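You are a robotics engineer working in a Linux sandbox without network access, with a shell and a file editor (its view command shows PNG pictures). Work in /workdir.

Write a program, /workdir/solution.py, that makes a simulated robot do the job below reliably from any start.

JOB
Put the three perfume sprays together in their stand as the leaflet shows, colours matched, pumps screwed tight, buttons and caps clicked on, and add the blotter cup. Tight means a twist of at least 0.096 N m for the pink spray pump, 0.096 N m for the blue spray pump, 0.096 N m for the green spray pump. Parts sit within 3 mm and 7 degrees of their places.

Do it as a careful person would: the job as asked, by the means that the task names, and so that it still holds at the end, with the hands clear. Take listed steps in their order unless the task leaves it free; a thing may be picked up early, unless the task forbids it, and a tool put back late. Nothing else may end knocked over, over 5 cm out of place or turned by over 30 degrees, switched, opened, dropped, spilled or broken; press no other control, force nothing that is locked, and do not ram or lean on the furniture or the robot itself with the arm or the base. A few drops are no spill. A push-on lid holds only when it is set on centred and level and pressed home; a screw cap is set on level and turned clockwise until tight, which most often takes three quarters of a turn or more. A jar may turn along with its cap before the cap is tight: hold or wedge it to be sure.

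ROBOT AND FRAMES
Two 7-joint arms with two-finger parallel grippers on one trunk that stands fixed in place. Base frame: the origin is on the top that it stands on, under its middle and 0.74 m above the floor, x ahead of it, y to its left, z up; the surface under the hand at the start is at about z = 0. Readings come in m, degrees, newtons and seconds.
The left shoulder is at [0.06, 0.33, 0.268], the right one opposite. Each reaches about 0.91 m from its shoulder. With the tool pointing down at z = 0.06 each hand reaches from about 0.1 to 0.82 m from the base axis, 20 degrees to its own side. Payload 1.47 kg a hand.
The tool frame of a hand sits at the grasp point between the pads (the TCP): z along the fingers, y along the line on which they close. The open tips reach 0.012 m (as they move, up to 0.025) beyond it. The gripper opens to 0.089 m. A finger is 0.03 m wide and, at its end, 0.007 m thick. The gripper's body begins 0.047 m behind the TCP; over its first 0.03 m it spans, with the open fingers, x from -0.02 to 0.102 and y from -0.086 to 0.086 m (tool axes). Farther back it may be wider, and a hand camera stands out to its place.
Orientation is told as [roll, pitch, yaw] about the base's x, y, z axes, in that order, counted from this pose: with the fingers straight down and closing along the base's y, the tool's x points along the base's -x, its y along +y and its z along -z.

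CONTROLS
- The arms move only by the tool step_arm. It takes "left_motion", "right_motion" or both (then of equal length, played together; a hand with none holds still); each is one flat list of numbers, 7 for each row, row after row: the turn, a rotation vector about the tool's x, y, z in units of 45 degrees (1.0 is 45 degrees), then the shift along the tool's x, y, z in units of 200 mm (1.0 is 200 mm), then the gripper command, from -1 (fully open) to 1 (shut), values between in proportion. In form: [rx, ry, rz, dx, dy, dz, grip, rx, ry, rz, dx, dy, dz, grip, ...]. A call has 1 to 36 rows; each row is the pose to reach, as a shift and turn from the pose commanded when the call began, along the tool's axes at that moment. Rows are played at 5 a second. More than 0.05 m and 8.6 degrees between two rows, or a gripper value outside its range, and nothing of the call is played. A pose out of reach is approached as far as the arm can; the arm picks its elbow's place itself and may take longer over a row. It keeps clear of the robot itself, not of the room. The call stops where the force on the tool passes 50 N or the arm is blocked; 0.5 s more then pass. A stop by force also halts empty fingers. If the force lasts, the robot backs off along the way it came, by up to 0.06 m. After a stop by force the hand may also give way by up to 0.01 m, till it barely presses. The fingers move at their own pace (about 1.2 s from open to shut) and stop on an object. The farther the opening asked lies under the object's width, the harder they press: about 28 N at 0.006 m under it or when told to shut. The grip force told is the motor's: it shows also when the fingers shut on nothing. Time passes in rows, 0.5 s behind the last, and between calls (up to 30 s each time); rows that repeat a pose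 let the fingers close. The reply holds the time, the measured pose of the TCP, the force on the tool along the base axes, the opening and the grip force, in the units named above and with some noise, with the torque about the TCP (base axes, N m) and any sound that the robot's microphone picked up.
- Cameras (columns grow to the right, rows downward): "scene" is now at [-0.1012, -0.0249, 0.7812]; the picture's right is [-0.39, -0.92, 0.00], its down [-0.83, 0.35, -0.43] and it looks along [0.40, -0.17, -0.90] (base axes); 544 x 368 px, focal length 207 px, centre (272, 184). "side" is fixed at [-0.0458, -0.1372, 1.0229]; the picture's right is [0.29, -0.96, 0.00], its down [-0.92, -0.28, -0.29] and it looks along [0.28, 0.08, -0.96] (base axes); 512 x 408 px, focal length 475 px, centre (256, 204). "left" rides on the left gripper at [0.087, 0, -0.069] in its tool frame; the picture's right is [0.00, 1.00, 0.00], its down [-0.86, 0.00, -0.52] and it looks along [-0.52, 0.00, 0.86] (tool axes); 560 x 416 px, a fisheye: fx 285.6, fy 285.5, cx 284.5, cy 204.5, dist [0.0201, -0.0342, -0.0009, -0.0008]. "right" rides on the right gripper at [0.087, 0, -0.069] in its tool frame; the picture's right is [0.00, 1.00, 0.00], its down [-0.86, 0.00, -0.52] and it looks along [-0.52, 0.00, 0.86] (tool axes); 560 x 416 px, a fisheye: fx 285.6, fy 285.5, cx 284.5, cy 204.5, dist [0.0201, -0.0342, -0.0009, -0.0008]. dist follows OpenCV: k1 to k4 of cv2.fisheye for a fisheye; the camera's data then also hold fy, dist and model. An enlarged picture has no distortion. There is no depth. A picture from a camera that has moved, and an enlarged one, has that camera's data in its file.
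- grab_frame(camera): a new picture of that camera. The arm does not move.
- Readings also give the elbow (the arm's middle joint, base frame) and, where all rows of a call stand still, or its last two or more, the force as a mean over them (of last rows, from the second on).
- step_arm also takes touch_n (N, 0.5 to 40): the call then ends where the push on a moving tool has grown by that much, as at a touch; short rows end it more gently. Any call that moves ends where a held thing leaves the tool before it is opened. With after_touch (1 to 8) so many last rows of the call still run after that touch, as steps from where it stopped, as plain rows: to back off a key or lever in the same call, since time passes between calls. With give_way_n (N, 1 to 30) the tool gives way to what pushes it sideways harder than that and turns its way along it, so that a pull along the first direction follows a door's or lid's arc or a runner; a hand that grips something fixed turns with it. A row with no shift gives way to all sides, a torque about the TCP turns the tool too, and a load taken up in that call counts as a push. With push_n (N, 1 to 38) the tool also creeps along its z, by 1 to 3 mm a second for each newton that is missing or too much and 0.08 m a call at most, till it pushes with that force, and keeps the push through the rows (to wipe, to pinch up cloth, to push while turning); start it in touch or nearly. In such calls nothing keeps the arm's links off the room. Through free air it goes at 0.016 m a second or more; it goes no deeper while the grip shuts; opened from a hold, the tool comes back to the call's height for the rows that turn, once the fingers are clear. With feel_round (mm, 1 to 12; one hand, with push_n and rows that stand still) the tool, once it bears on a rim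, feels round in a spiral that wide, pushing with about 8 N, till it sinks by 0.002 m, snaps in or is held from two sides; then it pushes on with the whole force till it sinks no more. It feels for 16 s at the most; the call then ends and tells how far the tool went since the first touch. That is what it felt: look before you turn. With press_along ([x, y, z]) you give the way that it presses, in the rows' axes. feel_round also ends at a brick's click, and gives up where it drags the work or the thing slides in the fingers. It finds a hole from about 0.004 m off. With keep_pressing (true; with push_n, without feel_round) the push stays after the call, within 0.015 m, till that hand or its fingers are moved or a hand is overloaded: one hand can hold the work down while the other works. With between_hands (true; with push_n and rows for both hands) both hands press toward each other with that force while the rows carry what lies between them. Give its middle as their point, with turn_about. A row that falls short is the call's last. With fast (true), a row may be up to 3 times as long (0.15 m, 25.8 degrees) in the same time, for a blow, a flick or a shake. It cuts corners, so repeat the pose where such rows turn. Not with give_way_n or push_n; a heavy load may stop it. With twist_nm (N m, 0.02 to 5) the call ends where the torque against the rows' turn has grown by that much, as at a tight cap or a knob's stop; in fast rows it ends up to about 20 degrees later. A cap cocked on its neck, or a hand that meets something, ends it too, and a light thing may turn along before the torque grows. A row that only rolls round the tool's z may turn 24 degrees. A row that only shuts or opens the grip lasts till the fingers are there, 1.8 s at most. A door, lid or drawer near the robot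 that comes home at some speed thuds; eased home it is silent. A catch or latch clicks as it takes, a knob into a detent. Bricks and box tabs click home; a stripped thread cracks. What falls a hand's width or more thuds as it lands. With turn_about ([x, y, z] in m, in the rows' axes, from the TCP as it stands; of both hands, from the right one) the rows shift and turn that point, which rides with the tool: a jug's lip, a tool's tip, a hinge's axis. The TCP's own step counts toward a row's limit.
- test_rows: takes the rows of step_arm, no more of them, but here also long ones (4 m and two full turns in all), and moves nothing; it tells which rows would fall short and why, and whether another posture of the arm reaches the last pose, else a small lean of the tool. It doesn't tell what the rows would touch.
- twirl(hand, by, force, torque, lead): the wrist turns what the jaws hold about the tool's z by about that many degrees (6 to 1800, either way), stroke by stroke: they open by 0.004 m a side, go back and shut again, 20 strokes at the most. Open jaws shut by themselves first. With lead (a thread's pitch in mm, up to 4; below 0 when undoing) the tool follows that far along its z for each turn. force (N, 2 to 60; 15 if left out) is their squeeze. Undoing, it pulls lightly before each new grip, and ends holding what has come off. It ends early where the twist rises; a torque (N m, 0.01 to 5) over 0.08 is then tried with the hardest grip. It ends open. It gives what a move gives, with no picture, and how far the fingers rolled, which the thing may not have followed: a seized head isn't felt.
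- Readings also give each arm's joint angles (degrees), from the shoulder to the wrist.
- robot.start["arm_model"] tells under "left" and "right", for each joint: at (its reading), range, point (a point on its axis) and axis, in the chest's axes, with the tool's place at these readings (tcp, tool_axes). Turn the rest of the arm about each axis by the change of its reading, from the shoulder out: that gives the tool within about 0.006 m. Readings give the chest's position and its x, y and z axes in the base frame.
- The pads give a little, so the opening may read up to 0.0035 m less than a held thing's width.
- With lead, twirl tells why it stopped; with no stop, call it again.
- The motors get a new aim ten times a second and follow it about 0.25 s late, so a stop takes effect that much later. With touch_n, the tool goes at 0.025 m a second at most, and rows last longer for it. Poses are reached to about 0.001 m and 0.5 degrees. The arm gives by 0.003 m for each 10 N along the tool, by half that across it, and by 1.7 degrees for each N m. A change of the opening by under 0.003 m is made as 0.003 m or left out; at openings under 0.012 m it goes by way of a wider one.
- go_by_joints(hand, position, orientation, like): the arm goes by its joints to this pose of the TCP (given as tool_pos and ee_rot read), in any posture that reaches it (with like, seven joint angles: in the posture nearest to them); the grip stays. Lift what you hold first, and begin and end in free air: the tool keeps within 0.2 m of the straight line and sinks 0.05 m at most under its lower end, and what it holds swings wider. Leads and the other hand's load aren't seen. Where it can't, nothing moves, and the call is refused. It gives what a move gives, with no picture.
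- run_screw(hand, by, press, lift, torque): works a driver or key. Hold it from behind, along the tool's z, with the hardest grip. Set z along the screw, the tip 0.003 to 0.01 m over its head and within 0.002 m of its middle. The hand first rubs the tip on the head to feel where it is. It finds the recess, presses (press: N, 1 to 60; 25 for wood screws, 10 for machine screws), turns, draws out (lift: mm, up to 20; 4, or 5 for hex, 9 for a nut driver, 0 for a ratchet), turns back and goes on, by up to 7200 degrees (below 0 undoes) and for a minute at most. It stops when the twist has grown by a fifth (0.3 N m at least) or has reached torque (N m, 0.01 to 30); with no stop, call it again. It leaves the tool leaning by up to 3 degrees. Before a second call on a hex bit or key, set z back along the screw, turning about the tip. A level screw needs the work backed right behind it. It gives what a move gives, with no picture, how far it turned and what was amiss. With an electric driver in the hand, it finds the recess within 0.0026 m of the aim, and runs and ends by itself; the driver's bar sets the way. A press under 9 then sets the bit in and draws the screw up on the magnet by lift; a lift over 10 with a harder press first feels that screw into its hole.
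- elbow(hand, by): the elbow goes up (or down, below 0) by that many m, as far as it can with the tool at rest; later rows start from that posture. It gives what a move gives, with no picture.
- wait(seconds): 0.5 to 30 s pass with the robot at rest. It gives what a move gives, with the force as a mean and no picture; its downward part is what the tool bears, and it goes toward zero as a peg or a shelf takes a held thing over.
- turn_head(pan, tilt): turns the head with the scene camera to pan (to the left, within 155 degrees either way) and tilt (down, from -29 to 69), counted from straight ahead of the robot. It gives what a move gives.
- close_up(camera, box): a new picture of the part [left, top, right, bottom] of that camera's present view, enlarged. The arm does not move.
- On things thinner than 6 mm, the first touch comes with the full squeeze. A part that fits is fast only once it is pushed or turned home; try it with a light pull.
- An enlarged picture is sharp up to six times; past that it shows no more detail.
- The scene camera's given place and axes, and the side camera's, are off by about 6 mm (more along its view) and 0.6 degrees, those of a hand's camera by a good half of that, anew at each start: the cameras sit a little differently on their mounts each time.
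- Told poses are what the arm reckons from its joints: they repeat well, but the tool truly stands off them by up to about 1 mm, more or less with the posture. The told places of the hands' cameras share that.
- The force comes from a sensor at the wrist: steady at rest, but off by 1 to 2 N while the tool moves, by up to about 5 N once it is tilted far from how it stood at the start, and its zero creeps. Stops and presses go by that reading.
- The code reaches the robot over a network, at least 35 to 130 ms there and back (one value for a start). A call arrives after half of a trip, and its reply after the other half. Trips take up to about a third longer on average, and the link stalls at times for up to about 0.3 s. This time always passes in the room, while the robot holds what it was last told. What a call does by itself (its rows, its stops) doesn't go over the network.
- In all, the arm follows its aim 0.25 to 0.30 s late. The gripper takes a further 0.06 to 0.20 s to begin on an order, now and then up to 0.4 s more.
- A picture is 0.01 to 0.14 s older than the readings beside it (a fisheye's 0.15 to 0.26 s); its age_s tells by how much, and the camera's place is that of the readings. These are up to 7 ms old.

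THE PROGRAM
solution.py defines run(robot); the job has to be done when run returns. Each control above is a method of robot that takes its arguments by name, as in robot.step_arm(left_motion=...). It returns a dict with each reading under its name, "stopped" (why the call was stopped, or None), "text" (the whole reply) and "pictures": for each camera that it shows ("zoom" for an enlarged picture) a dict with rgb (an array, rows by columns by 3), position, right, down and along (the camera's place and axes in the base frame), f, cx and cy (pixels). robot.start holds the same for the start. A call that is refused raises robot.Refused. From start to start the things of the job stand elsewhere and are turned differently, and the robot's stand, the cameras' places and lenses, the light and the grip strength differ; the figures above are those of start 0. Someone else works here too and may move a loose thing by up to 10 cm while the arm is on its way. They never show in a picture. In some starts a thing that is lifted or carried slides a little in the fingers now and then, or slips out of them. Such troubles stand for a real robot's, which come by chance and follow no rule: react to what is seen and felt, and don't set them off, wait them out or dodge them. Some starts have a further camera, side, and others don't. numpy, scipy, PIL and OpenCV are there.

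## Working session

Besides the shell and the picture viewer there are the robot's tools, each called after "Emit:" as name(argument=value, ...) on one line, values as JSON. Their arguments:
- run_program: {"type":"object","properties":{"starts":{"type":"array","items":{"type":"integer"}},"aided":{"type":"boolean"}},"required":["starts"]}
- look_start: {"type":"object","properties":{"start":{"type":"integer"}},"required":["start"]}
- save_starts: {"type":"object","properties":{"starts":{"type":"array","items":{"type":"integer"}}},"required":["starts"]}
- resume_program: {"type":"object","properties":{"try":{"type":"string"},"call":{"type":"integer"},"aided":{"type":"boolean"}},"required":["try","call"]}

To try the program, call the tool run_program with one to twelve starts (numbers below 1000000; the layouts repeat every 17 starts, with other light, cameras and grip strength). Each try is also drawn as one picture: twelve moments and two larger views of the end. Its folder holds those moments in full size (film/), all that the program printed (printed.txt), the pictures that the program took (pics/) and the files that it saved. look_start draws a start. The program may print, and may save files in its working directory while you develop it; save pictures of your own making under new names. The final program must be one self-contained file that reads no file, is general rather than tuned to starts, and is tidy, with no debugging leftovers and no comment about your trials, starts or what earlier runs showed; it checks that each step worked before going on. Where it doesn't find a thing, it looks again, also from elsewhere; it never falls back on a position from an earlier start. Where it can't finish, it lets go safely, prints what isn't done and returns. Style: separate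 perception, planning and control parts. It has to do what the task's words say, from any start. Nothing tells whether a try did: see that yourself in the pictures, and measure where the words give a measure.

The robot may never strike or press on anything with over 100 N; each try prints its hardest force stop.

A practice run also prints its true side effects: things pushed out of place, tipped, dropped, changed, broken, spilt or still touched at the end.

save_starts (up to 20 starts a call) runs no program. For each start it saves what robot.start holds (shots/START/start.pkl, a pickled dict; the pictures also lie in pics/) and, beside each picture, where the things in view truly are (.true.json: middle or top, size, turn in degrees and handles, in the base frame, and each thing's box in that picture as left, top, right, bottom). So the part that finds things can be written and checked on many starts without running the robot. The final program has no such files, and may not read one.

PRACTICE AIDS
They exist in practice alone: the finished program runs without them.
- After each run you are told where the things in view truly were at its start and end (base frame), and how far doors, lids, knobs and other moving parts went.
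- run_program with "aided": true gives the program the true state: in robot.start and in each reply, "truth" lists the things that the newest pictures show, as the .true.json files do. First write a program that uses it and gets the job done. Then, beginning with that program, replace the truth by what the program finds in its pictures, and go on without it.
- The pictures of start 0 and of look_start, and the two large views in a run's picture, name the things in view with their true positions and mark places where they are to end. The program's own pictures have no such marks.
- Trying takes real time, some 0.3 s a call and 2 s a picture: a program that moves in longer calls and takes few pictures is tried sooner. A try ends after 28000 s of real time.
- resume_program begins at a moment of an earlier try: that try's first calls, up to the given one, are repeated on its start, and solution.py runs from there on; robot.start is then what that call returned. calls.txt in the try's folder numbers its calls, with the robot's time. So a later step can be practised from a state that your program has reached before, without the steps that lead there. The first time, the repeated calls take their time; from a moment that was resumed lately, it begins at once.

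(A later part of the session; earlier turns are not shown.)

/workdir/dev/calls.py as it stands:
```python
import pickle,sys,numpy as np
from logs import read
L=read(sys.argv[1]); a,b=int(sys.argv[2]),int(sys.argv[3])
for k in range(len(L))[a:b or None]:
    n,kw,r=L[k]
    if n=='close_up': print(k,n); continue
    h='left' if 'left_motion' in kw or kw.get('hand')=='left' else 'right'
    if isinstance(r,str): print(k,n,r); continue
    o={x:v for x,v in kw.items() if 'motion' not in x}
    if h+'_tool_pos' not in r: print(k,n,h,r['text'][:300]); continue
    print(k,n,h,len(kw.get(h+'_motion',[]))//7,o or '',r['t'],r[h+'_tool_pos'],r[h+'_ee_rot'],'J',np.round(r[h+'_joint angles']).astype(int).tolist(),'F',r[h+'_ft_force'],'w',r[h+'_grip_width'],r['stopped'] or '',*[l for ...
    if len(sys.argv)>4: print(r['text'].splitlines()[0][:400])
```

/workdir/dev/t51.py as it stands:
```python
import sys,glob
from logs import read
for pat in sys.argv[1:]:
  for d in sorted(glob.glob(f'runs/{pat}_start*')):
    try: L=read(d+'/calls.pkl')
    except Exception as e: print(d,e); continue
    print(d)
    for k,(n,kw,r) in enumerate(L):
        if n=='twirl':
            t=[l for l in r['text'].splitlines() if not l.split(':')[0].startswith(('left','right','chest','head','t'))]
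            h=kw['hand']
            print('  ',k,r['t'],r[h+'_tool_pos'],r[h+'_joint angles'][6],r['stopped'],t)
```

```bash
cd /workdir && export PYTHONPATH=dev:$PYTHONPATH OMP_NUM_THREADS=1; sed -i "s#d+'/calls.pkl'#d#" dev/t51.py; python3 dev/t51.py 051 049 | cut -c1-260 | head -40
```

```text
runs/051_start101
   371 496.0 [0.3144, 0.0942, 0.0924] 143.2 None ['fingers rolled: 1040.0', 'strokes: 7']
   372 518.7 [0.3144, 0.0945, 0.0923] -42.9 the twist at the wrist rose to the torque asked for ['fingers rolled: 31.0', 'strokes: 2', 'stopped: the twist at the wrist rose to the torque asked for']
   451 750.0 [0.3162, 0.032, 0.0924] 156.1 None ['fingers rolled: 1060.0', 'strokes: 7']
   452 770.7 [0.3161, 0.0322, 0.0919] 3.2 the twist at the wrist rose to the torque asked for ['fingers rolled: 11.0', 'strokes: 2', 'stopped: the twist at the wrist rose to the torque asked for']
   532 1005.3 [0.3184, -0.0299, 0.092] -120.7 the twist at the wrist rose to the torque asked for ['fingers rolled: 1045.0', 'strokes: 8', 'stopped: the twist at the wrist rose to the torque asked for']
runs/051_start102
   518 681.9 [0.2651, 0.0542, 0.0932] 78.9 None ['fingers rolled: 970.0', 'strokes: 6']
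   519 705.9 [0.2644, 0.0535, 0.093] -22.5 the twist at the wrist rose to the torque asked for ['fingers rolled: 119.0', 'strokes: 3', 'stopped: the twist at the wrist rose to the torque asked for']
   586 906.8 [0.2653, -0.0085, 0.093] 120.7 None ['fingers rolled: 1010.0', 'strokes: 7']
   587 929.4 [0.265, -0.0078, 0.0932] -8.7 the twist at the wrist rose to the torque asked for ['fingers rolled: 73.0', 'strokes: 3', 'stopped: the twist at the wrist rose to the torque asked for']
   635 1109.7 [0.2628, -0.0708, 0.092] -118.4 the twist at the wrist rose to the torque asked for ['fingers rolled: 1056.0', 'strokes: 8', 'stopped: the twist at the wrist rose to the torque asked for']
runs/051_start103
   374 534.9 [0.3247, -0.0527, 0.0935] 150.6 None ['fingers rolled: 1040.0', 'strokes: 7']
   375 557.0 [0.3249, -0.0523, 0.0929] -14.7 the twist at the wrist rose to the torque asked for ['fingers rolled: 30.0', 'strokes: 2', 'stopped: the twist at the wrist rose to the torque asked for']
   446 772.0 [0.3255, -0.1139, 0.0913] -108.7 the twist at the wrist rose to the torque asked for ['fingers rolled: 1038.0', 'strokes: 8', 'stopped: the twist at the wrist rose to the torque asked for']
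   489 905.5 [0.3243, -0.1752, 0.0905] -162.7 None ['fingers rolled: 1050.0', 'strokes: 7']
   490 927.4 [0.3243, -0.175, 0.0898] -30.1 the twist at the wrist rose to the torque asked for ['fingers rolled: 20.0', 'strokes: 2', 'stopped: the twist at the wrist rose to the torque asked for']
runs/051_start104
   412 595.0 [0.3241, 0.0483, 0.092] 147.2 None ['fingers rolled: 1050.0', 'strokes: 7']
   413 615.8 [0.3246, 0.0488, 0.092] 6.2 the twist at the wrist rose to the torque asked for ['fingers rolled: 21.0', 'strokes: 2', 'stopped: the twist at the wrist rose to the torque asked for']
   470 788.2 [0.3253, -0.0144, 0.0906] -115.5 the twist at the wrist rose to the torque asked for ['fingers rolled: 1057.0', 'strokes: 8', 'stopped: the twist at the wrist rose to the torque asked for']
   539 989.1 [0.3244, -0.0753, 0.0904] 154.9 None ['fingers rolled: 1060.0', 'strokes: 7']
   540 1010.3 [0.3245, -0.0755, 0.0911] 2.8 the twist at the wrist rose to the torque asked for ['fingers rolled: 11.0', 'strokes: 2', 'stopped: the twist at the wrist rose to the torque asked for']
runs/049_start24
   462 723.4 [0.3245, -0.0026, 0.0933] 157.4 None ['fingers rolled: 1050.0', 'strokes: 7']
   463 745.1 [0.3248, -0.0022, 0.0928] 13.0 the twist at the wrist rose to the torque asked for ['fingers rolled: 20.0', 'strokes: 2', 'stopped: the twist at the wrist rose to the torque asked for']
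   548 979.3 [0.3246, -0.0643, 0.0931] 162.9 None ['fingers rolled: 1050.0', 'strokes: 7']
   549 1000.7 [0.3248, -0.0643, 0.0923] 39.1 the twist at the wrist rose to the torque asked for ['fingers rolled: 21.0', 'strokes: 2', 'stopped: the twist at the wrist rose to the torque asked for']
   620 1200.6 [0.3245, -0.1254, 0.0912] -108.7 the twist at the wrist rose to the torque asked for ['fingers rolled: 1039.0', 'strokes: 8', 'stopped: the twist at the wrist rose to the torque asked for']
runs/049_start32
   359 466.6 [0.2166, -0.0104, 0.0924] -156.5 None ['fingers rolled: 1060.0', 'strokes: 7']
   360 487.4 [0.2164, -0.0104, 0.0919] -2.1 the twist at the wrist rose to the torque asked for ['fingers rolled: 11.0', 'strokes: 2', 'stopped: the twist at the wrist rose to the torque asked for']
   429 679.7 [0.2789, -0.0106, 0.092] 152.9 None ['fingers rolled: 1060.0', 'strokes: 7']
   430 700.0 [0.279, -0.0101, 0.0911] -1.8 the twist at the wrist rose to the torque asked for ['fingers rolled: 11.0', 'strokes: 2', 'stopped: the twist at the wrist rose to the torque asked for']
   475 844.9 [0.341, -0.0093, 0.0908] 154.6 None ['fingers rolled: 1050.0', 'strokes: 7']
   476 866.1 [0.3412, -0.0092, 0.0906] 11.4 the twist at the wrist rose to the torque asked for ['fingers rolled: 21.0', 'strokes: 2', 'stopped: the twist at the wrist rose to the torque asked for']
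runs/049_start33
runs/049_start41
   372 516.3 [0.3246, -0.0028, 0.0928] 148.7 None ['fingers rolled: 1040.0', 'strokes: 7']
```

```bash
cd /workdir && export PYTHONPATH=dev:$PYTHONPATH OMP_NUM_THREADS=1; cat dev/ovl.py; python3 dev/calls.py 051_start102 350 376 | cut -c1-150; python3 dev/ovl.py 051_start102:353:stand 051_start102:355:stand 051_start102:374:stand 051_start102:444:stand
```

```text
"""ovl.py run:call:thing ... -> fitted outline over the picture"""
import sys
from logs import *; from mont import mont
def draw(m,v,pic,thing,others,crop=True):
    im=pic[...,::-1].copy(); S=2; im=cv2.resize(im,None,fx=S,fy=S,interpolation=cv2.INTER_CUBIC); P=[]
    for paint,p,n in m.visible_outline(v,thing,others):
        gap,cl,_,sc=m.edge_gaps(v,paint,p,n,0.0015); px=v.project(p)
        for a,g,c,nn in zip(px,gap/sc,cl,n):
            cv2.circle(im,tuple(((a+.5)*S).astype(int)),2,(0,0,255),-1)
            if c>.2: cv2.circle(im,tuple(((a+g*nn+.5)*S).astype(int)),2,(0,255,0),-1)
    q=v.project(m.transform(thing.pose,thing.vertices))*S; c=(q.min(0)+q.max(0))/2; h=int(np.ptp(q,axis=0).max()*.6); x,y=c.astype(int)
    return im[max(y-h,0):y+h,max(x-h,0):x+h] if crop else im
if __name__=='__main__':
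  ims=[];Rs={};lab=[]
  for a in sys.argv[1:]:
    d,k,name=a.split(':'); k=int(k); R=Rs.setdefault(d,None) or Run(d); Rs[d]=R; m=R.m; W=R.world(k); v=R.view(k); o=W.others(name)
    f=m.fit_part(W[name],[v],o,0.005,6); lab.append(f'{a[4:]} {f.agreement:.2f}/{f.samples}')
    ims.append(draw(m,v,full(R.log[k][2])['pictures']['zoom']['rgb'],W[name].at(f.pose),o))
  mont(ims,'/workdir/dev/a.png',4,420,lab)
350 test_rows right every row is in reach
351 step_arm right 20  399.3 [0.3006, 0.0619, 0.1596] [-14.7, -26.9, -128.1] J [-4, 51, 75, 97, -25, 90, 30] F [0.3, -0.5, 0.0] w 0.0235 
352 step_arm right 8  401.5 [0.2788, 0.0614, 0.1772] [-0.1, -30.0, -150.5] J [-1, 44, 72, 98, -21, 91, 49] F [0.4, -0.5, -0.2] w 0.0235 
353 close_up
354 step_arm right 3  402.9 [0.278, 0.0619, 0.1373] [-0.1, -30.0, -150.5] J [1, 46, 69, 100, -23, 86, 49] F [0.3, -0.5, 0.0] w 0.0235 
355 close_up
356 close_up
357 step_arm right 3  404.7 [0.2791, 0.0663, 0.1331] [-0.1, -30.1, -151.0] J [2, 47, 68, 100, -23, 86, 49] F [0.3, -0.7, -0.3] w 0.0235 
358 step_arm right 3  405.9 [0.279, 0.0663, 0.1331] [-0.1, -30.1, -151.0] J [2, 47, 68, 100, -23, 86, 49] F [0.4, -0.7, -0.4] w 0.0235 
359 step_arm right 3  407.1 [0.2791, 0.0652, 0.1322] [-0.1, -30.1, -150.5] J [1, 48, 69, 100, -24, 87, 50] F [0.5, -0.6, -0.4] w 0.0235 
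360 step_arm right 16 {'touch_n': 3.0} 410.5 [0.2795, 0.0655, 0.0963] [0.2, -29.7, -150.6] J [3, 50, 66, 102, -26, 82, 50] F [0.4, -0.8, 0.7] w 0.0235
361 step_arm right 2  411.5 [0.2795, 0.0655, 0.0963] [0.2, -29.7, -150.6] J [3, 50, 66, 102, -26, 82, 50] F [0.4, -0.8, 0.3] w 0.0235 
362 step_arm right 3  412.7 [0.2795, 0.0656, 0.0961] [0.2, -29.9, -150.6] J [3, 50, 66, 101, -26, 83, 49] F [0.2, -2.1, 4.8] w 0.0235 
363 step_arm right 3  413.9 [0.2794, 0.0656, 0.096] [0.3, -29.9, -150.6] J [3, 50, 66, 101, -26, 83, 50] F [1.0, -2.6, 11.1] w 0.0235 
364 step_arm right 5  415.6 [0.2796, 0.0654, 0.0962] [0.2, -30.0, -150.6] J [3, 50, 66, 101, -26, 83, 49] F [0.5, -0.5, 0.2] w 0.0235 
365 step_arm right 2  417.0 [0.2796, 0.0654, 0.0961] [0.2, -30.0, -150.6] J [3, 50, 66, 101, -26, 83, 49] F [0.6, -0.5, -0.1] w 0.038 
366 step_arm right 7  419.0 [0.3059, 0.0801, 0.1477] [0.2, -29.9, -150.6] J [6, 49, 66, 91, -23, 92, 47] F [0.2, -0.4, -0.1] w 0.038 
367 close_up
368 test_rows right every row is in reach
369 test_rows right every row is in reach
370 step_arm right 13  423.6 [0.2638, 0.0534, 0.1583] [0.2, 0.0, -121.0] J [-26, 35, 96, 128, -40, 62, 33] F [0.3, -0.1, -0.3] w 0.038 
371 close_up
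372 test_rows right every row is in reach
373 step_arm right 7  426.1 [0.2647, 0.0544, 0.1512] [-0.3, -0.3, -120.5] J [-25, 35, 94, 128, -40, 62, 33] F [0.2, -0.3, -0.1] w 0.038 
374 close_up
375 step_arm right 7  428.3 [0.2644, 0.0543, 0.1906] [-0.3, -0.3, -120.5] J [-29, 35, 101, 125, -37, 67, 31] F [0.3, -0.2, -0.4] w 0.038 
```

View /workdir/dev/a.png

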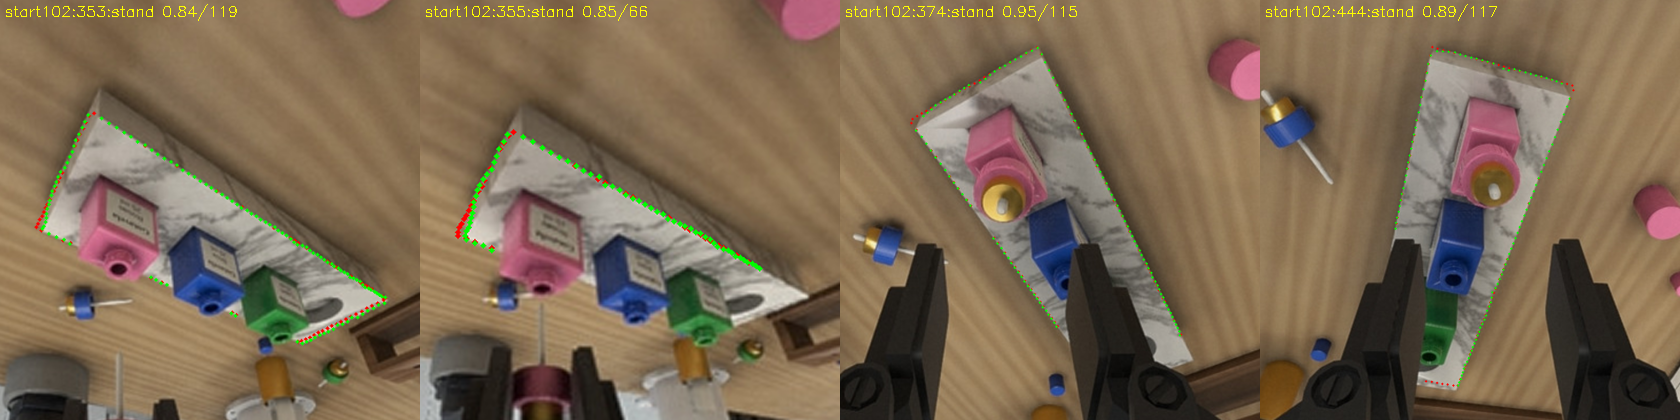

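```bash
cd /workdir && cat src/65_plan.py; cat dev/aims.py
```

```text
# ----------------------------------------------------------------------------
# Planning: where each part belongs, and how to get it there
# ----------------------------------------------------------------------------

# Heights of a part's foot over the pocket's floor: when it is home, when it rests loose, and when it meets its seat.
# Up to leeway over loose, it can't be resting on a rim. drops: how far over its lowest place a hand may leave it.
Seat = collections.namedtuple("Seat", "home loose rim leeway drops")
SEATS = {
    "bottle": Seat(0.0, 0.0, STAND_TOP - POCKET_FLOOR, 0.007, (0,)),
    "pump": Seat(COLLAR_HOME, COLLAR_HOME + 0.006, BOTTLE_TOP - TUBE_END, 0.006, (0, 0.002, 0.004)),
    "button": Seat(COLLAR_HOME + CROWN_TOP, COLLAR_HOME + 0.0261, COLLAR_HOME + STEM_TOP, 0.001, (0, 0.003)),
    "cap": Seat(COLLAR_HOME + COLLAR_TOP, COLLAR_HOME + 0.0145, COLLAR_HOME + CROWN_TOP + 0.013, 0.003, (0, 0.002)),
    "cup": Seat(0.0, 0.0, STAND_TOP - POCKET_FLOOR, 0.007, (0,)),
}
PUSH_ON = ("button", "cap")


def support_of(part):
    """The name of the thing that tells where the part's seat is."""
    return f"{part.colour} pump" if part.kind in PUSH_ON else "stand"


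def seat_pose(world, part, height):
    support = world[support_of(part)]
    if support.kind == "stand":
        return support.pose @ frame(origin=(world.pockets.get(part.colour, CUP_POCKET), 0, POCKET_FLOOR + height))
    return shifted(support.pose, (height - COLLAR_HOME) * Z)


def seat_offset(world, part):
    return transform(inverse(seat_pose(world, part, 0)), part.pose[:3, 3])


def is_on_seat(world, part):
    if support_of(part) not in world:
        return False
    seat, (x, y, z) = SEATS[part.kind], seat_offset(world, part)
    return np.hypot(x, y) < 0.003 and seat.home - 0.003 < z < seat.loose + 0.005 and angle_between(part.axis, Z) < 10


def loose_near(world, part, reach):
    """The other parts of the kit that lie loose within reach of this one, the nearest first."""
    loose = [thing for thing in world.others(part.name) if thing.kind in SEATS and not is_on_seat(world, thing)]
    gaps = {thing: np.linalg.norm(thing.centre - part.centre) for thing in loose}
    return sorted((thing for thing in loose if gaps[thing] < reach), key=gaps.get)


def sight_on_seat(world, part, view):
    """The part as this view shows it on its seat, between home and loose; or None. A cocked part counts as loose."""
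    seat, model = SEATS[part.kind], part.as_seated()
    others = world.others(part.name, "stand", *[f"{part.colour} {kind}" for kind in ("pump", "button") if part.kind == "cap"])
    places = [model.at(seat_pose(world, part, height)) for height in np.linspace(seat.home, seat.loose + 0.001, 15)]
    fit = max((fit_across(place, view, others, 0.002) for place in places[::7]), key=lambda fit: fit.agreement)
    sight = unit(model.at(fit.pose).centre - view.eye)
    misses = [np.linalg.norm(np.cross(place.centre - view.eye, sight)) for place in places]
    if fit.agreement > (0.3 if part.kind == "cup" else 0.45) and min(misses) < 0.0035:
        return part.at(places[np.argmin(misses)].pose)
    cocked = fit_across(slide_to_outline(places[-1], [view], others, 0.009), view, others, 0.003, 6)
    return part.at(places[-1].pose) if seat.loose and cocked.agreement > (0.5 if part.kind == "pump" else 0.7) else None


def open_spots(world, part, goal, shunned, count=8):
    """Places on the table with much room round them, near the part and its goal, and away from the shunned poses."""
    places = Chart((0.1, -0.6), (0.55, 0.75), 0.025).places().reshape(-1, 3)
    low, high = (world.clearance(places + z * Z, (part.name,), 0.2) for z in (0.005, 0.15))
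    detour = sum(np.linalg.norm((places - end) * (1, 1, 0), axis=1) for end in (part.centre, goal))
    merits = np.where(low > part.radius + 0.015, ramp(low, 0, 0.09) + ramp(high, 0.05, 0.22) - detour, -np.inf)
    for pose in shunned:
        merits[np.linalg.norm(places - pose[:3, 3], axis=1) < 0.06] -= 0.5
    spots = []
    while len(spots) < count and np.isfinite(merits.max()):
        spots.append(places[np.argmax(merits)])
        merits[np.linalg.norm(places - spots[-1], axis=1) < 0.09] = -np.inf
    return spots


def resting_places(part, spot):
    """The part at the spot in each way that it can be set down: standing, lying, or on its head."""
    yaws = [turn(Z, yaw) for yaw in range(0, 360, 30)]
    standing = yaws[:{"bottle": 6, "pump": 0}.get(part.kind, 1)]
    sides = (0, 90) if part.kind == "bottle" else (0,)
    lying = [yaw @ turn(Y, 90) @ turn(Z, side) for yaw in yaws for side in sides]
    return [rested(part, axes, spot, 0.0) for axes in standing + lying + [turn(X, 180)] * (part.kind in PUSH_ON)]


def leaning_places(rest):
    """Poses from which a button that is let go tips over into this one."""
    hinges = [turn(Z, yaw) @ Y for yaw in range(0, 360, 30)] if rest.axis[2] > 0.5 else [np.cross(Z, rest.axis)]
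    return [rested(rest, turn(hinge, 30) @ rest.pose[:3, :3], rest.centre, 0.0) for hinge in hinges]


class Planner:
    DEAREST = 16.0       # a plan that costs more is not tried
    GOOD_ENOUGH = 5.5    # a direct plan below this cost is taken at once

    def __init__(self, world, chains):
        self.world, self.chains = world, chains
        self.vetoes = {hand: [] for hand in chains}
        self.busy_hand = HANDS[0]
        self.set_downs = collections.Counter()

    def forgive(self):
        for vetoes in self.vetoes.values():
            vetoes.clear()

    def berths(self, part, lift=None, cost=0.0, grips=None, hands=HANDS):
        return [Berth(self.world, hand, self.chains[hand], self.vetoes[hand], part, grips or grips_for(part.kind),
                      lift, cost + 0.15 * (hand != self.busy_hand)) for hand in hands]

    def transfer(self, part):
        """The next move: the part onto its seat or to a better place on the table, else a neighbour out of its way; or None."""
        seat = SEATS[part.kind]
        sources = self.berths(part)
        lowest = seat.home if part.kind in PUSH_ON else seat.loose
        targets = [berth for drop in seat.drops for berth in self.berths(
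            part.at(seat_pose(self.world, part, lowest + drop)), seat.rim + 0.008 - lowest - drop, 400 * drop)]
        best = best_transfer(sources, targets, grips_for(part.kind), self.DEAREST)
        if best and best.cost < self.GOOD_ENOUGH + 2 * self.set_downs[part.name]:
            return best
        spots = open_spots(self.world, part, targets[0].part.centre, sum(self.vetoes.values(), []))
        if self.can_pick(sources):
            best = self.detour(sources, targets, spots, best) or self.step_aside(sources, spots)
        for neighbour in loose_near(self.world, part, 0.08):
            if not best and self.can_pick(sources := self.berths(neighbour)):
                best = self.step_aside(sources, [spot for spot in spots if np.linalg.norm(spot - part.centre) > 0.12])
        return best

    def can_pick(self, sources):
        return any(berth.hold(grip, self.DEAREST) for grip in usable_grips(sources) for berth in sources)

    def set_down(self, sources, rest, bound):
        """The cheapest move to a place on the table. The fingers are too wide to turn a button all the way there."""
        tipped = rest.kind == "button" and abs(rest.axis[2] - sources[0].part.axis[2]) > 0.5
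        places = leaning_places(rest) if tipped else [rest]
        grips = usable_grips(sources)
        targets = [berth for place in places for berth in self.berths(place, 0.03, grips=grips)]
        return best_transfer(sources, targets, grips, min(bound, self.DEAREST))

    def detour(self, sources, targets, spots, best):
        """The first of two moves by way of one of the spots, if they beat the best move so far."""
        bound = best.cost if best else 2 * self.DEAREST
        hands = sorted({berth.hand for berth in targets if usable_grips([berth])})
        grips = usable_grips(targets)
        for tried, spot in enumerate(spots):
            if tried > 2 and best:
                break
            onward = [(best_transfer(self.berths(rest, grips=grips, hands=hands), targets, grips, min(bound - 2, self.DEAREST)), rest)
                      for rest in resting_places(sources[0].part, spot)]
            for second, rest in sorted((pair for pair in onward if pair[0]), key=lambda pair: pair[0].cost)[:6]:
                first = self.set_down(sources, rest, bound - second.cost - 1.5)
                if first:
                    best, bound = first, first.cost + second.cost + 1.5
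        return best

    def step_aside(self, sources, spots):
        """Any move that takes the part into the open, as upright as it can be got; or None."""
        best = None
        for tried, spot in enumerate(spots):
            for rest in resting_places(sources[0].part, spot) if tried < 3 or not best else []:
                lying = 4 * (1 - rest.axis[2])
                move = self.set_down(sources, rest, best.cost - lying if best else np.inf)
                best = move._replace(cost=move.cost + lying) if move else best
        return best

    def visit(self, part):
        """The hand and the hold with which to work on a part where it sits; or None."""
        grip = working_grip(part)
        visits = [Visit(berth.hand, berth.hold(grip, self.DEAREST)) for berth in self.berths(part, 0.001, grips=[grip])]
        return min((visit for visit in visits if visit.hold), key=lambda visit: visit.hold.cost, default=None)

    def put_down(self, hand, part, grip):
        """A place on the table for the part in the hand: the part there and the hold; or None."""
        for spot in open_spots(self.world, part, self.chains[hand].shoulder + 0.35 * X, self.vetoes[hand]):
            holds = [(rest, self.berths(rest, 0.03, grips=[grip], hands=[hand])[0].hold(grip, self.DEAREST))
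                     for rest in resting_places(part, spot)]
            if any(hold for _, hold in holds):
                return min((pair for pair in holds if pair[1]), key=lambda pair: pair[1].cost)
        return None
import re,glob,sys,numpy as np
for d in sorted(sum([glob.glob(f'runs/{a}_start*') for a in sys.argv[1:]],[])):
    out=[];name=None;big=0
    for l in open(d+'/dev.txt'):
        m=re.search(r'PLAN (\w+ ?\w*) (left|right) .*\| c\S+ tilt(\d+)',l)
        if m: name=m[1].split()[-1][:2]+m[2][0].upper()+(m[3] if m[3]!='0' else ''); first=True
        m=re.search(r'meas (?!stand).* a(\S+)/\d+ (\[.*\])',l)
        if m and float(m[1])>.7: big=max(big,np.hypot(*eval(m[2])[:2]))
        m=re.search(r'AIM error (\[.*\])',l)
        if m:
            if first: out.append([name,eval(m[1]),0]); first=False
            else: out[-1][2]+=1
    print(d[5:],f'max meas {big:.1f}',' '.join(f"{n}{e}".replace(' ','')+(f'+{k}' if k else '') for n,e,k in out if np.hypot(*e)>1.0 or k))
```

```bash
cd /workdir && cat src/60_grasp.py src/40_find.py
```

```text
# ----------------------------------------------------------------------------
# Planning: how to hold a part where it lies and where it is to go
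# ----------------------------------------------------------------------------

SPINS = np.array([frame(turn(Z, angle)) for angle in range(0, 360, 15)])
UPWARD = np.outer((0.04, 0.09, 0.15), Z)
# The tool's axes in a part's frame, for pads that bear on its sides or on its ends.
SIDEWAYS = [tool_axes(0, lean) for lean in range(-165, 181, 15)]
ENDWAYS = [turn(X, angle) @ FINGERS_DOWN for angle in (-90, 90)]

# Where the pads may bear: a stretch along the part's axis, the width there, the tool's axes, the spins that suit, a cost.
GRIP_SITES = {
    "bottle": [(0.022, 0.05, 0.0238, SIDEWAYS, SPINS[::12], 0), (0.022, 0.05, 0.0358, SIDEWAYS, SPINS[6::12], 0.1),
               (0.0305, 0.0305, BOTTLE_TOP, ENDWAYS, SPINS, 3)],
    "pump": [(0, COLLAR_TOP, 0.0242, SIDEWAYS, SPINS, 0), (COLLAR_TOP, CROWN_TOP, 0.0168, SIDEWAYS, SPINS, 2.5),
             (TUBE_END, TUBE_END + 0.016, 0.003, SIDEWAYS, SPINS, 3.5), (0.023, STEM_TOP, 0.0038, SIDEWAYS, SPINS, 3.5),
             (-0.00285, -0.00285, STEM_TOP - TUBE_END, ENDWAYS, SPINS, 5)],
    "button": [(0, 0.013, 0.013, SIDEWAYS, SPINS, 0), (0.0065, 0.0065, 0.013, ENDWAYS, SPINS, 1.5)],
    "cap": [(0, 0.027, 0.024, SIDEWAYS, SPINS, 0), (0.0135, 0.0135, 0.027, ENDWAYS, SPINS, 1.5)],
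    "cup": [(0.022, 0.052, 0.0336, SIDEWAYS, SPINS, 0)],
}

# pose: the tool in the part's frame, before it is spun about the part's axis
# family: the same for grips that differ only in the part's place in the pads
Grip = collections.namedtuple("Grip", "cost family pose width spins")
# empty, loaded: the ways out from the tool's pose, as offsets, without and with the part
Hold = collections.namedtuple("Hold", "cost tool opening empty loaded")
# goal: the part at the pose that it is taken to
Transfer = collections.namedtuple("Transfer", "cost hand grip pick place goal")
Visit = collections.namedtuple("Visit", "hand hold")


def grip_pose(axes, height, width, across, depth):
    """The tool's pose at which the part's axis, at this height, lies so far across the pads and so deep in them."""
    return frame(axes, height * Z - axes @ (across, 0, fingertip(width) - depth))


@functools.lru_cache(maxsize=None)
def grips_for(kind):
    """Every sound way to hold this kind of part; the more of it lies well inside the pads, the cheaper."""
    part, grips = Thing(kind, pose=frame()), []
    for site, (low, high, width, attitudes, spins, cost) in enumerate(GRIP_SITES[kind]):
        line = np.outer(np.linspace(low, high, 20), Z)
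        skin = np.vstack([finger_skin(width), BODY_SKIN + 0.003 * Z])
        for (k, axes), across, depth in itertools.product(enumerate(attitudes), np.arange(-4, 5) * 0.003,
                                                          (1.5, 3, 4.5, 6, 7.5, 9, 10.5, 13, 16)):
            pose = grip_pose(axes, (low + high) / 2, width, across, depth / 1000)
            x, _, z = transform(inverse(pose), line).T
            inside = ramp(np.abs(x), 0.0145, 0.010) * ramp(fingertip(width) - z, 0.0005, 0.005)
            borne = inside.mean() * max((high - low) / 0.022, 1)
            if borne > 0.4 and part.distance(transform(pose, skin)).min() > -0.0002:
                grips.append(Grip(cost + 2.5 * (1 - min(borne, 1)) + 25 * abs(across) + 0.01 * abs(depth - 11),
                                  (site, k), pose, width, spins))
    return grips


def working_grip(part):
    """From straight above: round a pump's collar to screw it, else with shut fingertips on the top to press it."""
    height, width = (0.002, 0.0242) if part.kind == "pump" else (part.vertices[:, 2].max(), 0.0)
    return Grip(0, None, grip_pose(FINGERS_DOWN, height, width, 0, 0), width, SPINS)


def clamped(part, tool, meant):
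    """The part in the tool's frame, once the pads have centred and squared it to the pose that was meant."""
    seen = inverse(tool) @ part.pose
    pivot, middle = (transform(pose, part.solids[0].centre) for pose in (meant, seen))
    pitch = Rotation.from_matrix(seen[:3, :3] @ meant[:3, :3].T).as_rotvec() * Y
    return part.at(nudged(meant, np.append((middle - pivot) * (1, 0, 1), pitch), pivot))


def crowding(room):
    return 2.5 * ramp(room, 0.007, 0.0012) ** 2 if room > 0.0012 else np.inf


class Berth:
    """The ways in which one arm can hold a part at one pose.

    With a lift the part gets there straight down from that high; without, it has to be got out.
    vetoes are tool poses at which the arm has failed.
    """

    def __init__(self, world, hand, chain, vetoes, part, grips, lift, cost):
        self.world, self.hand, self.part, self.lift, self.vetoes = world, hand, part, lift, vetoes
        self.ignored = (part.name,)
        self.load = transform(part.pose, np.vstack([solid.skin(0.004) for solid in part.solids]))
        samples = {grip.family: grip for grip in sorted(grips, key=lambda grip: -grip.cost)}
        tools = [part.pose @ grip.spins @ grip.pose for grip in samples.values()]
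        costs = cost + self.rate(chain, np.concatenate(tools))
        self.rough = dict(zip(samples, np.split(costs, np.cumsum([len(spun) for spun in tools]))))
        self.least = {family: costs.min() for family, costs in self.rough.items()}
        self.holds = {}

    def off_vetoes(self, tools, reach):
        """For each tool pose, the least turn (degrees) to a veto within reach of it."""
        angles = np.full(len(tools), 180.0)
        for veto in self.vetoes:
            cosines = (np.einsum("nij,ij->n", tools[:, :3, :3], veto[:3, :3]) - 1) / 2
            near = np.linalg.norm(tools[:, :3, 3] - veto[:3, 3], axis=1) < reach
            angles[near] = np.minimum(angles, np.degrees(np.arccos(np.clip(cosines, -1, 1))))[near]
        return angles

    def rate(self, chain, tools):
        """The cost of posture, tilt and view at each tool pose; the exact place in the pads hardly bears on them."""
        tilt = np.degrees(np.arccos(np.clip(-tools[:, 2, 2], -1, 1)))
        sight = tools[:, :3, :3] @ unit((0.087, 0, -0.085))
        costs = 0.5 * (tilt / 45) ** 2 + 1.2 * ramp(sight[:, 2], 0.55, 0.1) + 1.5 * ramp(self.off_vetoes(tools, 0.04), 40, 0)
        live = (tilt < 92) & (np.abs(tools[:, 2, 1]) < 0.55)
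        if live.any():
            live[live] = body_clearance(self.world, tools[live], self.ignored, 5) > -0.012
        if live.any():
            joints, reached = chain.solve(tools[live])
            room = link_clearance(self.world, chain, joints, self.ignored)
            backed_off = tools[live]
            backed_off[:, :3, 3] += 0.04 * Z - 0.05 * backed_off[:, :3, 2]
            costs[live] += 1.5 * ~chain.solve(backed_off, joints, 8)[1]
            costs[live] += np.where(reached & (room > 0), chain.strain(joints) + ramp(room, 0.02, 0) ** 2
                                    + self.blocked(tools[live]), np.inf)
        return np.where(live, costs, np.inf)

    def blocked(self, tools):
        """A cost for each tool pose from which the camera can't see the part."""
        eyes = carried(tools, np.array([(0.087, 0, -0.069)]))
        middle = transform(self.part.pose, self.part.solids[0].centre)
        rays = middle + unit(eyes - middle) * np.arange(0.015, 0.09, 0.005)[:, None]
        return ramp(self.world.clearance(rays, self.ignored).min(axis=1), 0.005, -0.002) * 1.5

    def finger_room(self, tools, opening, around_part):
        """The room round the fingers at each tool pose; none where they come too near the table."""
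        points, room = carried(tools, finger_skin(opening)), np.full(len(tools), -1.0)
        aloft = points[..., 2].min(axis=1) > 0.0018
        if aloft.any():
            room[aloft] = np.minimum(self.world.clearance(points[aloft], self.ignored, 0.01).min(axis=1),
                                     own_clearance(self.world, tools[aloft], opening))
            if around_part:
                room[aloft] = np.minimum(room[aloft], self.part.distance(points[aloft]).min(axis=1) + 0.001)
        return room

    def way_out(self, tool, opening, ways, loaded):
        """The roomiest of the ways (lists of offsets), earlier ones preferred, with its cost."""
        best = (np.inf, None)
        for k, way in enumerate(ways):
            corners = [np.zeros(3), *way]
            offsets = np.vstack([np.linspace(a, b, 2 + int(np.linalg.norm(b - a) / 0.008))[1:]
                                 for a, b in zip(corners, corners[1:])] + [way[-1] + UPWARD])
            tools = np.array([shifted(tool, offset) for offset in offsets])
            room = self.finger_room(tools, opening, not loaded).min()
            if room > 0.0012 and loaded and not self.lift:
                room = min(room, 0.002 + self.world.clearance(self.load + offsets[:, None], self.ignored, 0.01).min())
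            if room > 0.0012 and body_clearance(self.world, tools, self.ignored).min() > 0:
                best = min(best, (crowding(room) + 0.3 * min(k, 2), way), key=lambda option: option[0])
            if best[0] < 0.3 * (k + 1):
                break
        return best

    def hold(self, grip, bound=np.inf):
        """The best spin, opening and ways in and out for this grip; None if there is none within the bound."""
        best, searched = self.holds.get(id(grip), (None, 0))
        if best is None and searched < bound:
            best = self.search(grip, bound)
            self.holds[id(grip)] = best, bound
        return best if best and best.cost < bound else None

    def search(self, grip, bound):
        rough = self.rough[grip.family]
        rough, tools = rough[rough < bound], self.part.pose @ grip.spins[rough < bound] @ grip.pose
        fitting = (self.finger_room(tools, grip.width, False) > 0.0012) & (self.off_vetoes(tools, 0.015) > 7)
        if not fitting.any():
            return None
        rough, tools = rough[fitting], tools[fitting]
        body = body_clearance(self.world, tools, self.ignored)
        costs = np.where(body > 0, rough + ramp(body, 0.015, 0) ** 2, np.inf)
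        options = []
        for opening in (grip.width + 0.014, grip.width + 0.006) if grip.width else (0.0,):
            room = self.finger_room(tools, opening, bool(grip.width))
            options += [(cost, crowding(free), tool, opening) for cost, free, tool in zip(costs, room, tools)]
        best = None
        for cost, tight, tool, opening in sorted(options, key=lambda option: option[0] + option[1]):
            if cost + tight >= bound:
                break
            level = [unit(way * (1, 1, 0)) for way in (-tool[:3, 2], tool[:3, 0], -tool[:3, 0], tool[:3, 1], -tool[:3, 1])]
            ways = [[-0.06 * tool[:3, 2]], [0.06 * Z]] + [[0.04 * way, 0.04 * way + 0.03 * Z] for way in level[:3]]
            empty_cost, empty = self.way_out(tool, opening, ways, False)
            if cost + max(tight, empty_cost) >= bound:
                continue
            ways = [[(self.lift or 0.06) * Z]]
            if not self.lift:
                ways += [[0.003 * Z, 0.003 * Z + 0.035 * way, 0.06 * Z + 0.035 * way] for way in level]
            loaded_cost, loaded = self.way_out(tool, grip.width, ways, True)
            cost += max(tight, empty_cost, loaded_cost)
            if cost < bound:
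                best, bound = Hold(cost, tool, opening, empty, loaded), cost
        return best


def usable_grips(berths):
    """The grips that at least one of the berths doesn't rule out at a glance."""
    return [grip for grip in grips_for(berths[0].part.kind) if any(berth.least[grip.family] < np.inf for berth in berths)]


def best_transfer(sources, targets, grips, bound):
    """The cheapest way for one hand to take the part from one of its berths to another; or None."""
    options = [(grip.cost, source.least[grip.family], target.least[grip.family], grip, source, target)
               for source, target in itertools.product(sources, targets) if source.hand == target.hand for grip in grips]
    best = None
    for cost, least_pick, least_place, grip, source, target in sorted(options, key=lambda option: sum(option[:3])):
        if cost + least_pick + least_place >= bound - 0.05:
            break
        pick = source.hold(grip, bound - cost - least_place)
        place = pick and target.hold(grip, bound - cost - pick.cost)
        if place:
            best = Transfer(cost + pick.cost + place.cost, source.hand, grip, pick, place, target.part)
            bound = best.cost
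    return best


# ----------------------------------------------------------------------------
# Perception: finding things in several views
# ----------------------------------------------------------------------------

class Chart:
    """A level grid over part of the table; rows run along y, columns along x."""

    def __init__(self, low, high, cell):
        self.low, self.cell = np.array(low[:2]), cell
        self.size = tuple(int(n) for n in np.ceil((np.array(high[:2]) - self.low) / cell))

    def point(self, row, column):
        return np.append(self.low + self.cell * np.array([column, row]), 0)

    def places(self):
        """Every cell's point, by row and column."""
        x, y = (self.low[k] + self.cell * np.arange(self.size[k]) for k in (0, 1))
        return np.stack(np.meshgrid(x, y, 0), -1)[:, :, 0]

    def warp(self, view, image, z, method=cv2.INTER_LINEAR):
        """The image as it falls on the level plane at height z; 0 outside the picture."""
        mapping = view.plane_map(frame(origin=(*self.low, z))) * (self.cell, self.cell, 1)
        return cv2.warpPerspective(image, mapping, self.size, flags=method | cv2.WARP_INVERSE_MAP)

    def votes(self, views, paint, z):
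        """The share of the views that see the paint at each place."""
        seen = sum(self.warp(view, view.unblocked.astype(np.float32), z) for view in views)
        return sum(self.warp(view, view.score(paint) * view.unblocked, z) for view in views) / (seen + 0.3)


def best_views(views, points, others, count):
    """The views that show the points most fully and closely."""
    merits = []
    for view in views:
        shown = view.shows(points)
        for other in others + view.blockers:
            if shown.any():
                shown[shown] = ~hidden(view, points[shown], other)
        merits.append(shown.mean() ** 3 * np.sqrt(view.f / np.linalg.norm(view.eye - points.mean(axis=0))))
    return [views[k] for k in np.argsort(merits)[::-1][:count] if merits[k] > 0.1 * max(merits)]


def find_far_edge(views):
    """The x up to which the table is plainly seen."""
    chart = Chart((0.6, -0.8), (0.9, 0.9), 0.005)
    widths = (chart.votes(views, "table", 0) > 0.7).sum(axis=0) * chart.cell
    return chart.point(0, np.flatnonzero(widths > 0.08).max(initial=0))[0]


def find_slab(kind, views, others):
    """The stand or the pump holder, roughly, by its long level top; or None."""
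    model = Thing(kind)
    top = model.solids[0]
    chart = Chart(*WORK_AREA, 0.004)
    votes = chart.votes(views, top.paint, top.centre[2] + top.half[2])
    line = np.arange(-40, 41) * chart.cell
    plane = np.stack(np.meshgrid(line, line, 0), -1)[:, :, 0]
    yaws, matches = range(0, 180, 3), []
    for yaw in yaws:
        outside = Box(*(both_ways(half) for half in top.half[:2]), (-1, 1)).distance(plane @ turn(Z, yaw))
        inner, outer = outside < -0.002, (outside > 0.008) & (outside < 0.028)
        matches.append(cv2.filter2D(votes, -1, inner / inner.sum() - outer / outer.sum(), borderType=cv2.BORDER_CONSTANT))
    merits, best_yaws = np.max(matches, axis=0), np.argmax(matches, axis=0)
    peaks = np.argwhere((merits == ndimage.maximum_filter(merits, 31)) & (merits > max(0.2, 0.5 * merits.max())))
    fits = []
    for row, column in peaks:
        guess = model.at(frame(turn(Z, yaws[best_yaws[row, column]]), chart.point(row, column)))
        near = best_views(views, transform(guess.pose, top.skin(0.03)), others, 8)
        fits.append(fit_slab(slide_to_outline(guess, near, others, 0.03), near, others, 0.006))
    fit = max(fits, key=lambda fit: fit.agreement, default=None)
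    return model.at(fit.pose) if fit and fit.agreement > 0.3 else None


def read_strips(stand, views, others):
    """The stand turned so that its coloured strips face its -y, and each colour's pocket; or None."""
    patch = np.array([(x, -0.0365, z) for x in np.linspace(-0.011, 0.011, 5) for z in (0.013, 0.0145, 0.016)])
    readings = []
    for pose in (stand.pose, stand.pose @ frame(turn(Z, 180))):
        scores, weights = np.zeros((3, 3)), np.full((3, 1), 1.0)
        for view, (k, pocket) in itertools.product(views, enumerate(POCKETS)):
            points = transform(pose, patch + pocket * X)
            height = 0.011 * view.f * -unit(view.eye - points[7]) @ pose[:3, 1] / np.linalg.norm(view.eye - points[7])
            shown = view.shows(points) & (height > 2)
            for other in others + view.blockers:
                if shown.any():
                    shown &= ~hidden(view, points, other)
            weight = min(height, 8) * shown / len(points)
            scores[k] += [weight @ view.sample(view.score(colour), view.project(points)) for colour in COLOURS]
            weights[k] += weight.sum()
        for order in itertools.permutations(range(3)):
            readings.append(((scores / weights)[order, range(3)].sum(), pose, order))
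    readings.sort(key=lambda reading: -reading[0])
    merit, pose, order = readings[0]
    if merit < 1.2 or merit - readings[1][0] < 0.4:
        return None
    return stand.at(pose), {colour: POCKETS[k] for colour, k in zip(COLOURS, order)}


def resting_axes(kind):
    """The ways in which a part may rest on something level: one list of turns for each."""
    yaws = [turn(Z, yaw) for yaw in range(0, 360, 20)]
    lying = [yaw @ turn(Y, 90) for yaw in yaws]
    if kind == "bottle":
        return [yaws[:9], lying, [axes @ turn(Z, 90) for axes in lying]]
    if kind == "pump":
        return [lying[:9], lying[9:], [axes @ turn(Y, 27) for axes in lying]]
    return [yaws[:1], lying if kind == "cup" else lying[:9]]


def rested(part, axes, place, level):
    """The part turned so, with its main solid over the place, resting at that level."""
    pose = frame(axes, place - axes @ part.solids[0].centre)
    return part.at(shifted(pose, (level - part.at(pose).bottom) * Z))


def match_part(model, turns, place, level, views):
    """The turn and the shift near the place at which the model's outline suits the views best."""
    shifts, guesses = lattice(0.018 if model.radius > 0.025 else 0.009, 0.003), []
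    for axes in turns:
        pose = rested(model, axes, place, level).pose
        merits, count = 0, 0
        for view, solid in itertools.product(views, model.solids[:2 if model.kind == "pump" else 1]):
            points, normals = outline_samples(view, pose, solid, 24)
            merits = merits + contrast(view, solid.paint, transform(pose, points), normals, shifts, 0.003)
            count += len(points)
        guesses.append((merits.max() / count, shifted(pose, shifts[merits.argmax()])))
    return max(guesses, key=lambda guess: guess[0])


def levels_near(place, others):
    """Heights on which something at this place could rest."""
    levels = {0.0}
    for other in others:
        for solid in other.solids if other.kind in ("stand", "holder") else []:
            top = solid.centre[2] + solid.half[2]
            if solid.distance(transform(inverse(other.pose), place + top * Z)) < 0.015:
                levels |= {POCKET_FLOOR, STAND_TOP} if other.kind == "stand" else {0.008, 0.05}
    return levels


def find_spots(paints, views, area, known):
    """(paint, place) wherever most views agree on a paint above the table, apart from the known things."""
    chart = Chart(*area, 0.002)
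    heights = np.arange(0.006, 0.066, 0.006)
    table = cv2.GaussianBlur(chart.votes(views, "table", 0), (0, 0), 10)
    spots = []
    for paint in paints:
        votes = np.max([cv2.GaussianBlur(chart.votes(views, paint, z), (0, 0), 1.2) for z in heights], axis=0)
        peaks = (votes > 0.4) & (votes > 0.85 * ndimage.maximum_filter(votes, 17))
        labels, count = ndimage.label(ndimage.binary_dilation(peaks, iterations=2))
        for row, column in ndimage.center_of_mass(peaks, labels, range(1, count + 1)):
            place = chart.point(row, column)
            near = [thing for thing in known if thing.distance(place + np.outer(heights, Z)).min() < 0.003]
            on_table = table[int(row), int(column)] > 0.2 or any(thing.kind in ("stand", "holder") for thing in near)
            if on_table and not any(solid.paint == paint or thing.kind == "mast" for thing in near for solid in thing.solids):
                spots.append((paint, place))
    return spots


def sight_parts(models, place, views, others, propped):
    """How well each of the models, all of one paint, explains what the views show at the place.

    propped allows for a part that doesn't rest level.
    """
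    guesses = [(*match_part(model, turns, place, level, views[:3]), model)
               for model in models for turns in resting_axes(model.kind) for level in levels_near(place, others)]
    sightings = []
    for merit, pose, model in sorted(guesses, key=lambda guess: -guess[0])[:4]:
        if merit > 0.1:
            fit = fit_part(model.at(pose), views, others, 0.005, 12)
            sightings.append((fit.agreement * ramp(fit.samples, 0, 40), model.at(fit.pose), views))
            if propped and fit.agreement < 0.8:
                fit = fit_thing(model.at(fit.pose), views, others, 0.006, 20, 0.009)
                sightings.append(((fit.agreement - 0.2) * ramp(fit.samples, 0, 40), model.at(fit.pose), views))
    return sightings


def choose_parts(sightings, others):
    """The best sighting of each part, such that no two share a place."""
    found = []
    for agreement, part, views in sorted(sightings, key=lambda sighting: -sighting[0]):
        core = transform(part.pose, part.solids[0].centre)
        if agreement > 0.45 and not any(other.name == part.name or (other.kind != "stand" and other.distance(core) < 0.003)
                                        for other in found + others):
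            found.append(true_attitude(part, views, others))
    return found


def bore_evidence(part, view, others):
    """Up to 1 if the view shows a button's or cap's bore at the end where the pose has it; down to -1 if at the other."""
    solid, bore = part.solids[0], BORES[part.kind]
    pose = fit_across(part, view, others, 0.002).pose
    eye = transform(inverse(pose), view.eye)
    end, side = (solid.z[0], 1) if eye[2] < solid.centre[2] else (solid.z[1], -1)
    rings = transform(pose, [Cylinder.ring(r, end, 24) for r in (0.5 * bore, (bore + solid.r) / 2)])
    if not view.shows(rings).all() or any(hidden(view, rings[0], other).any() for other in others + view.blockers):
        return 0.0
    inner, outer = np.median(view.sample(view.tones()[2], view.project(rings)), axis=1)
    return side * ramp(-side * unit(eye - end * Z)[2], 0.15, 0.45) * (2 * ramp(outer - inner, 0.04, 0.2) - 1)


def true_attitude(part, views, others):
    """A button or cap, standing or lying and this way round or that, as the views show it. In doubt it stays as it is."""
    def misfit(guess):
        return np.mean([fit_across(guess, view, others, 0.002).misfit for view in views]) - 0.00005 * (guess is part)

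    if part.kind not in BORES:
        return part
    attitudes = [np.eye(3)] + [turn(Z, yaw) @ turn(Y, 90) for yaw in range(0, 180, 45)]
    guesses = [rested(part, axes, part.centre, part.bottom) for axes in attitudes]
    best = min([part] + [part.at(fit_part(guess, views, others, 0.002, 25).pose) for guess in guesses], key=misfit)
    if sum(bore_evidence(best, view, others) for view in views) + 0.1 * best.axis @ part.axis < 0:
        return part.at(nudged(best.pose, np.append(np.zeros(3), np.pi * best.pose[:3, 0]), best.centre))
    return best
```

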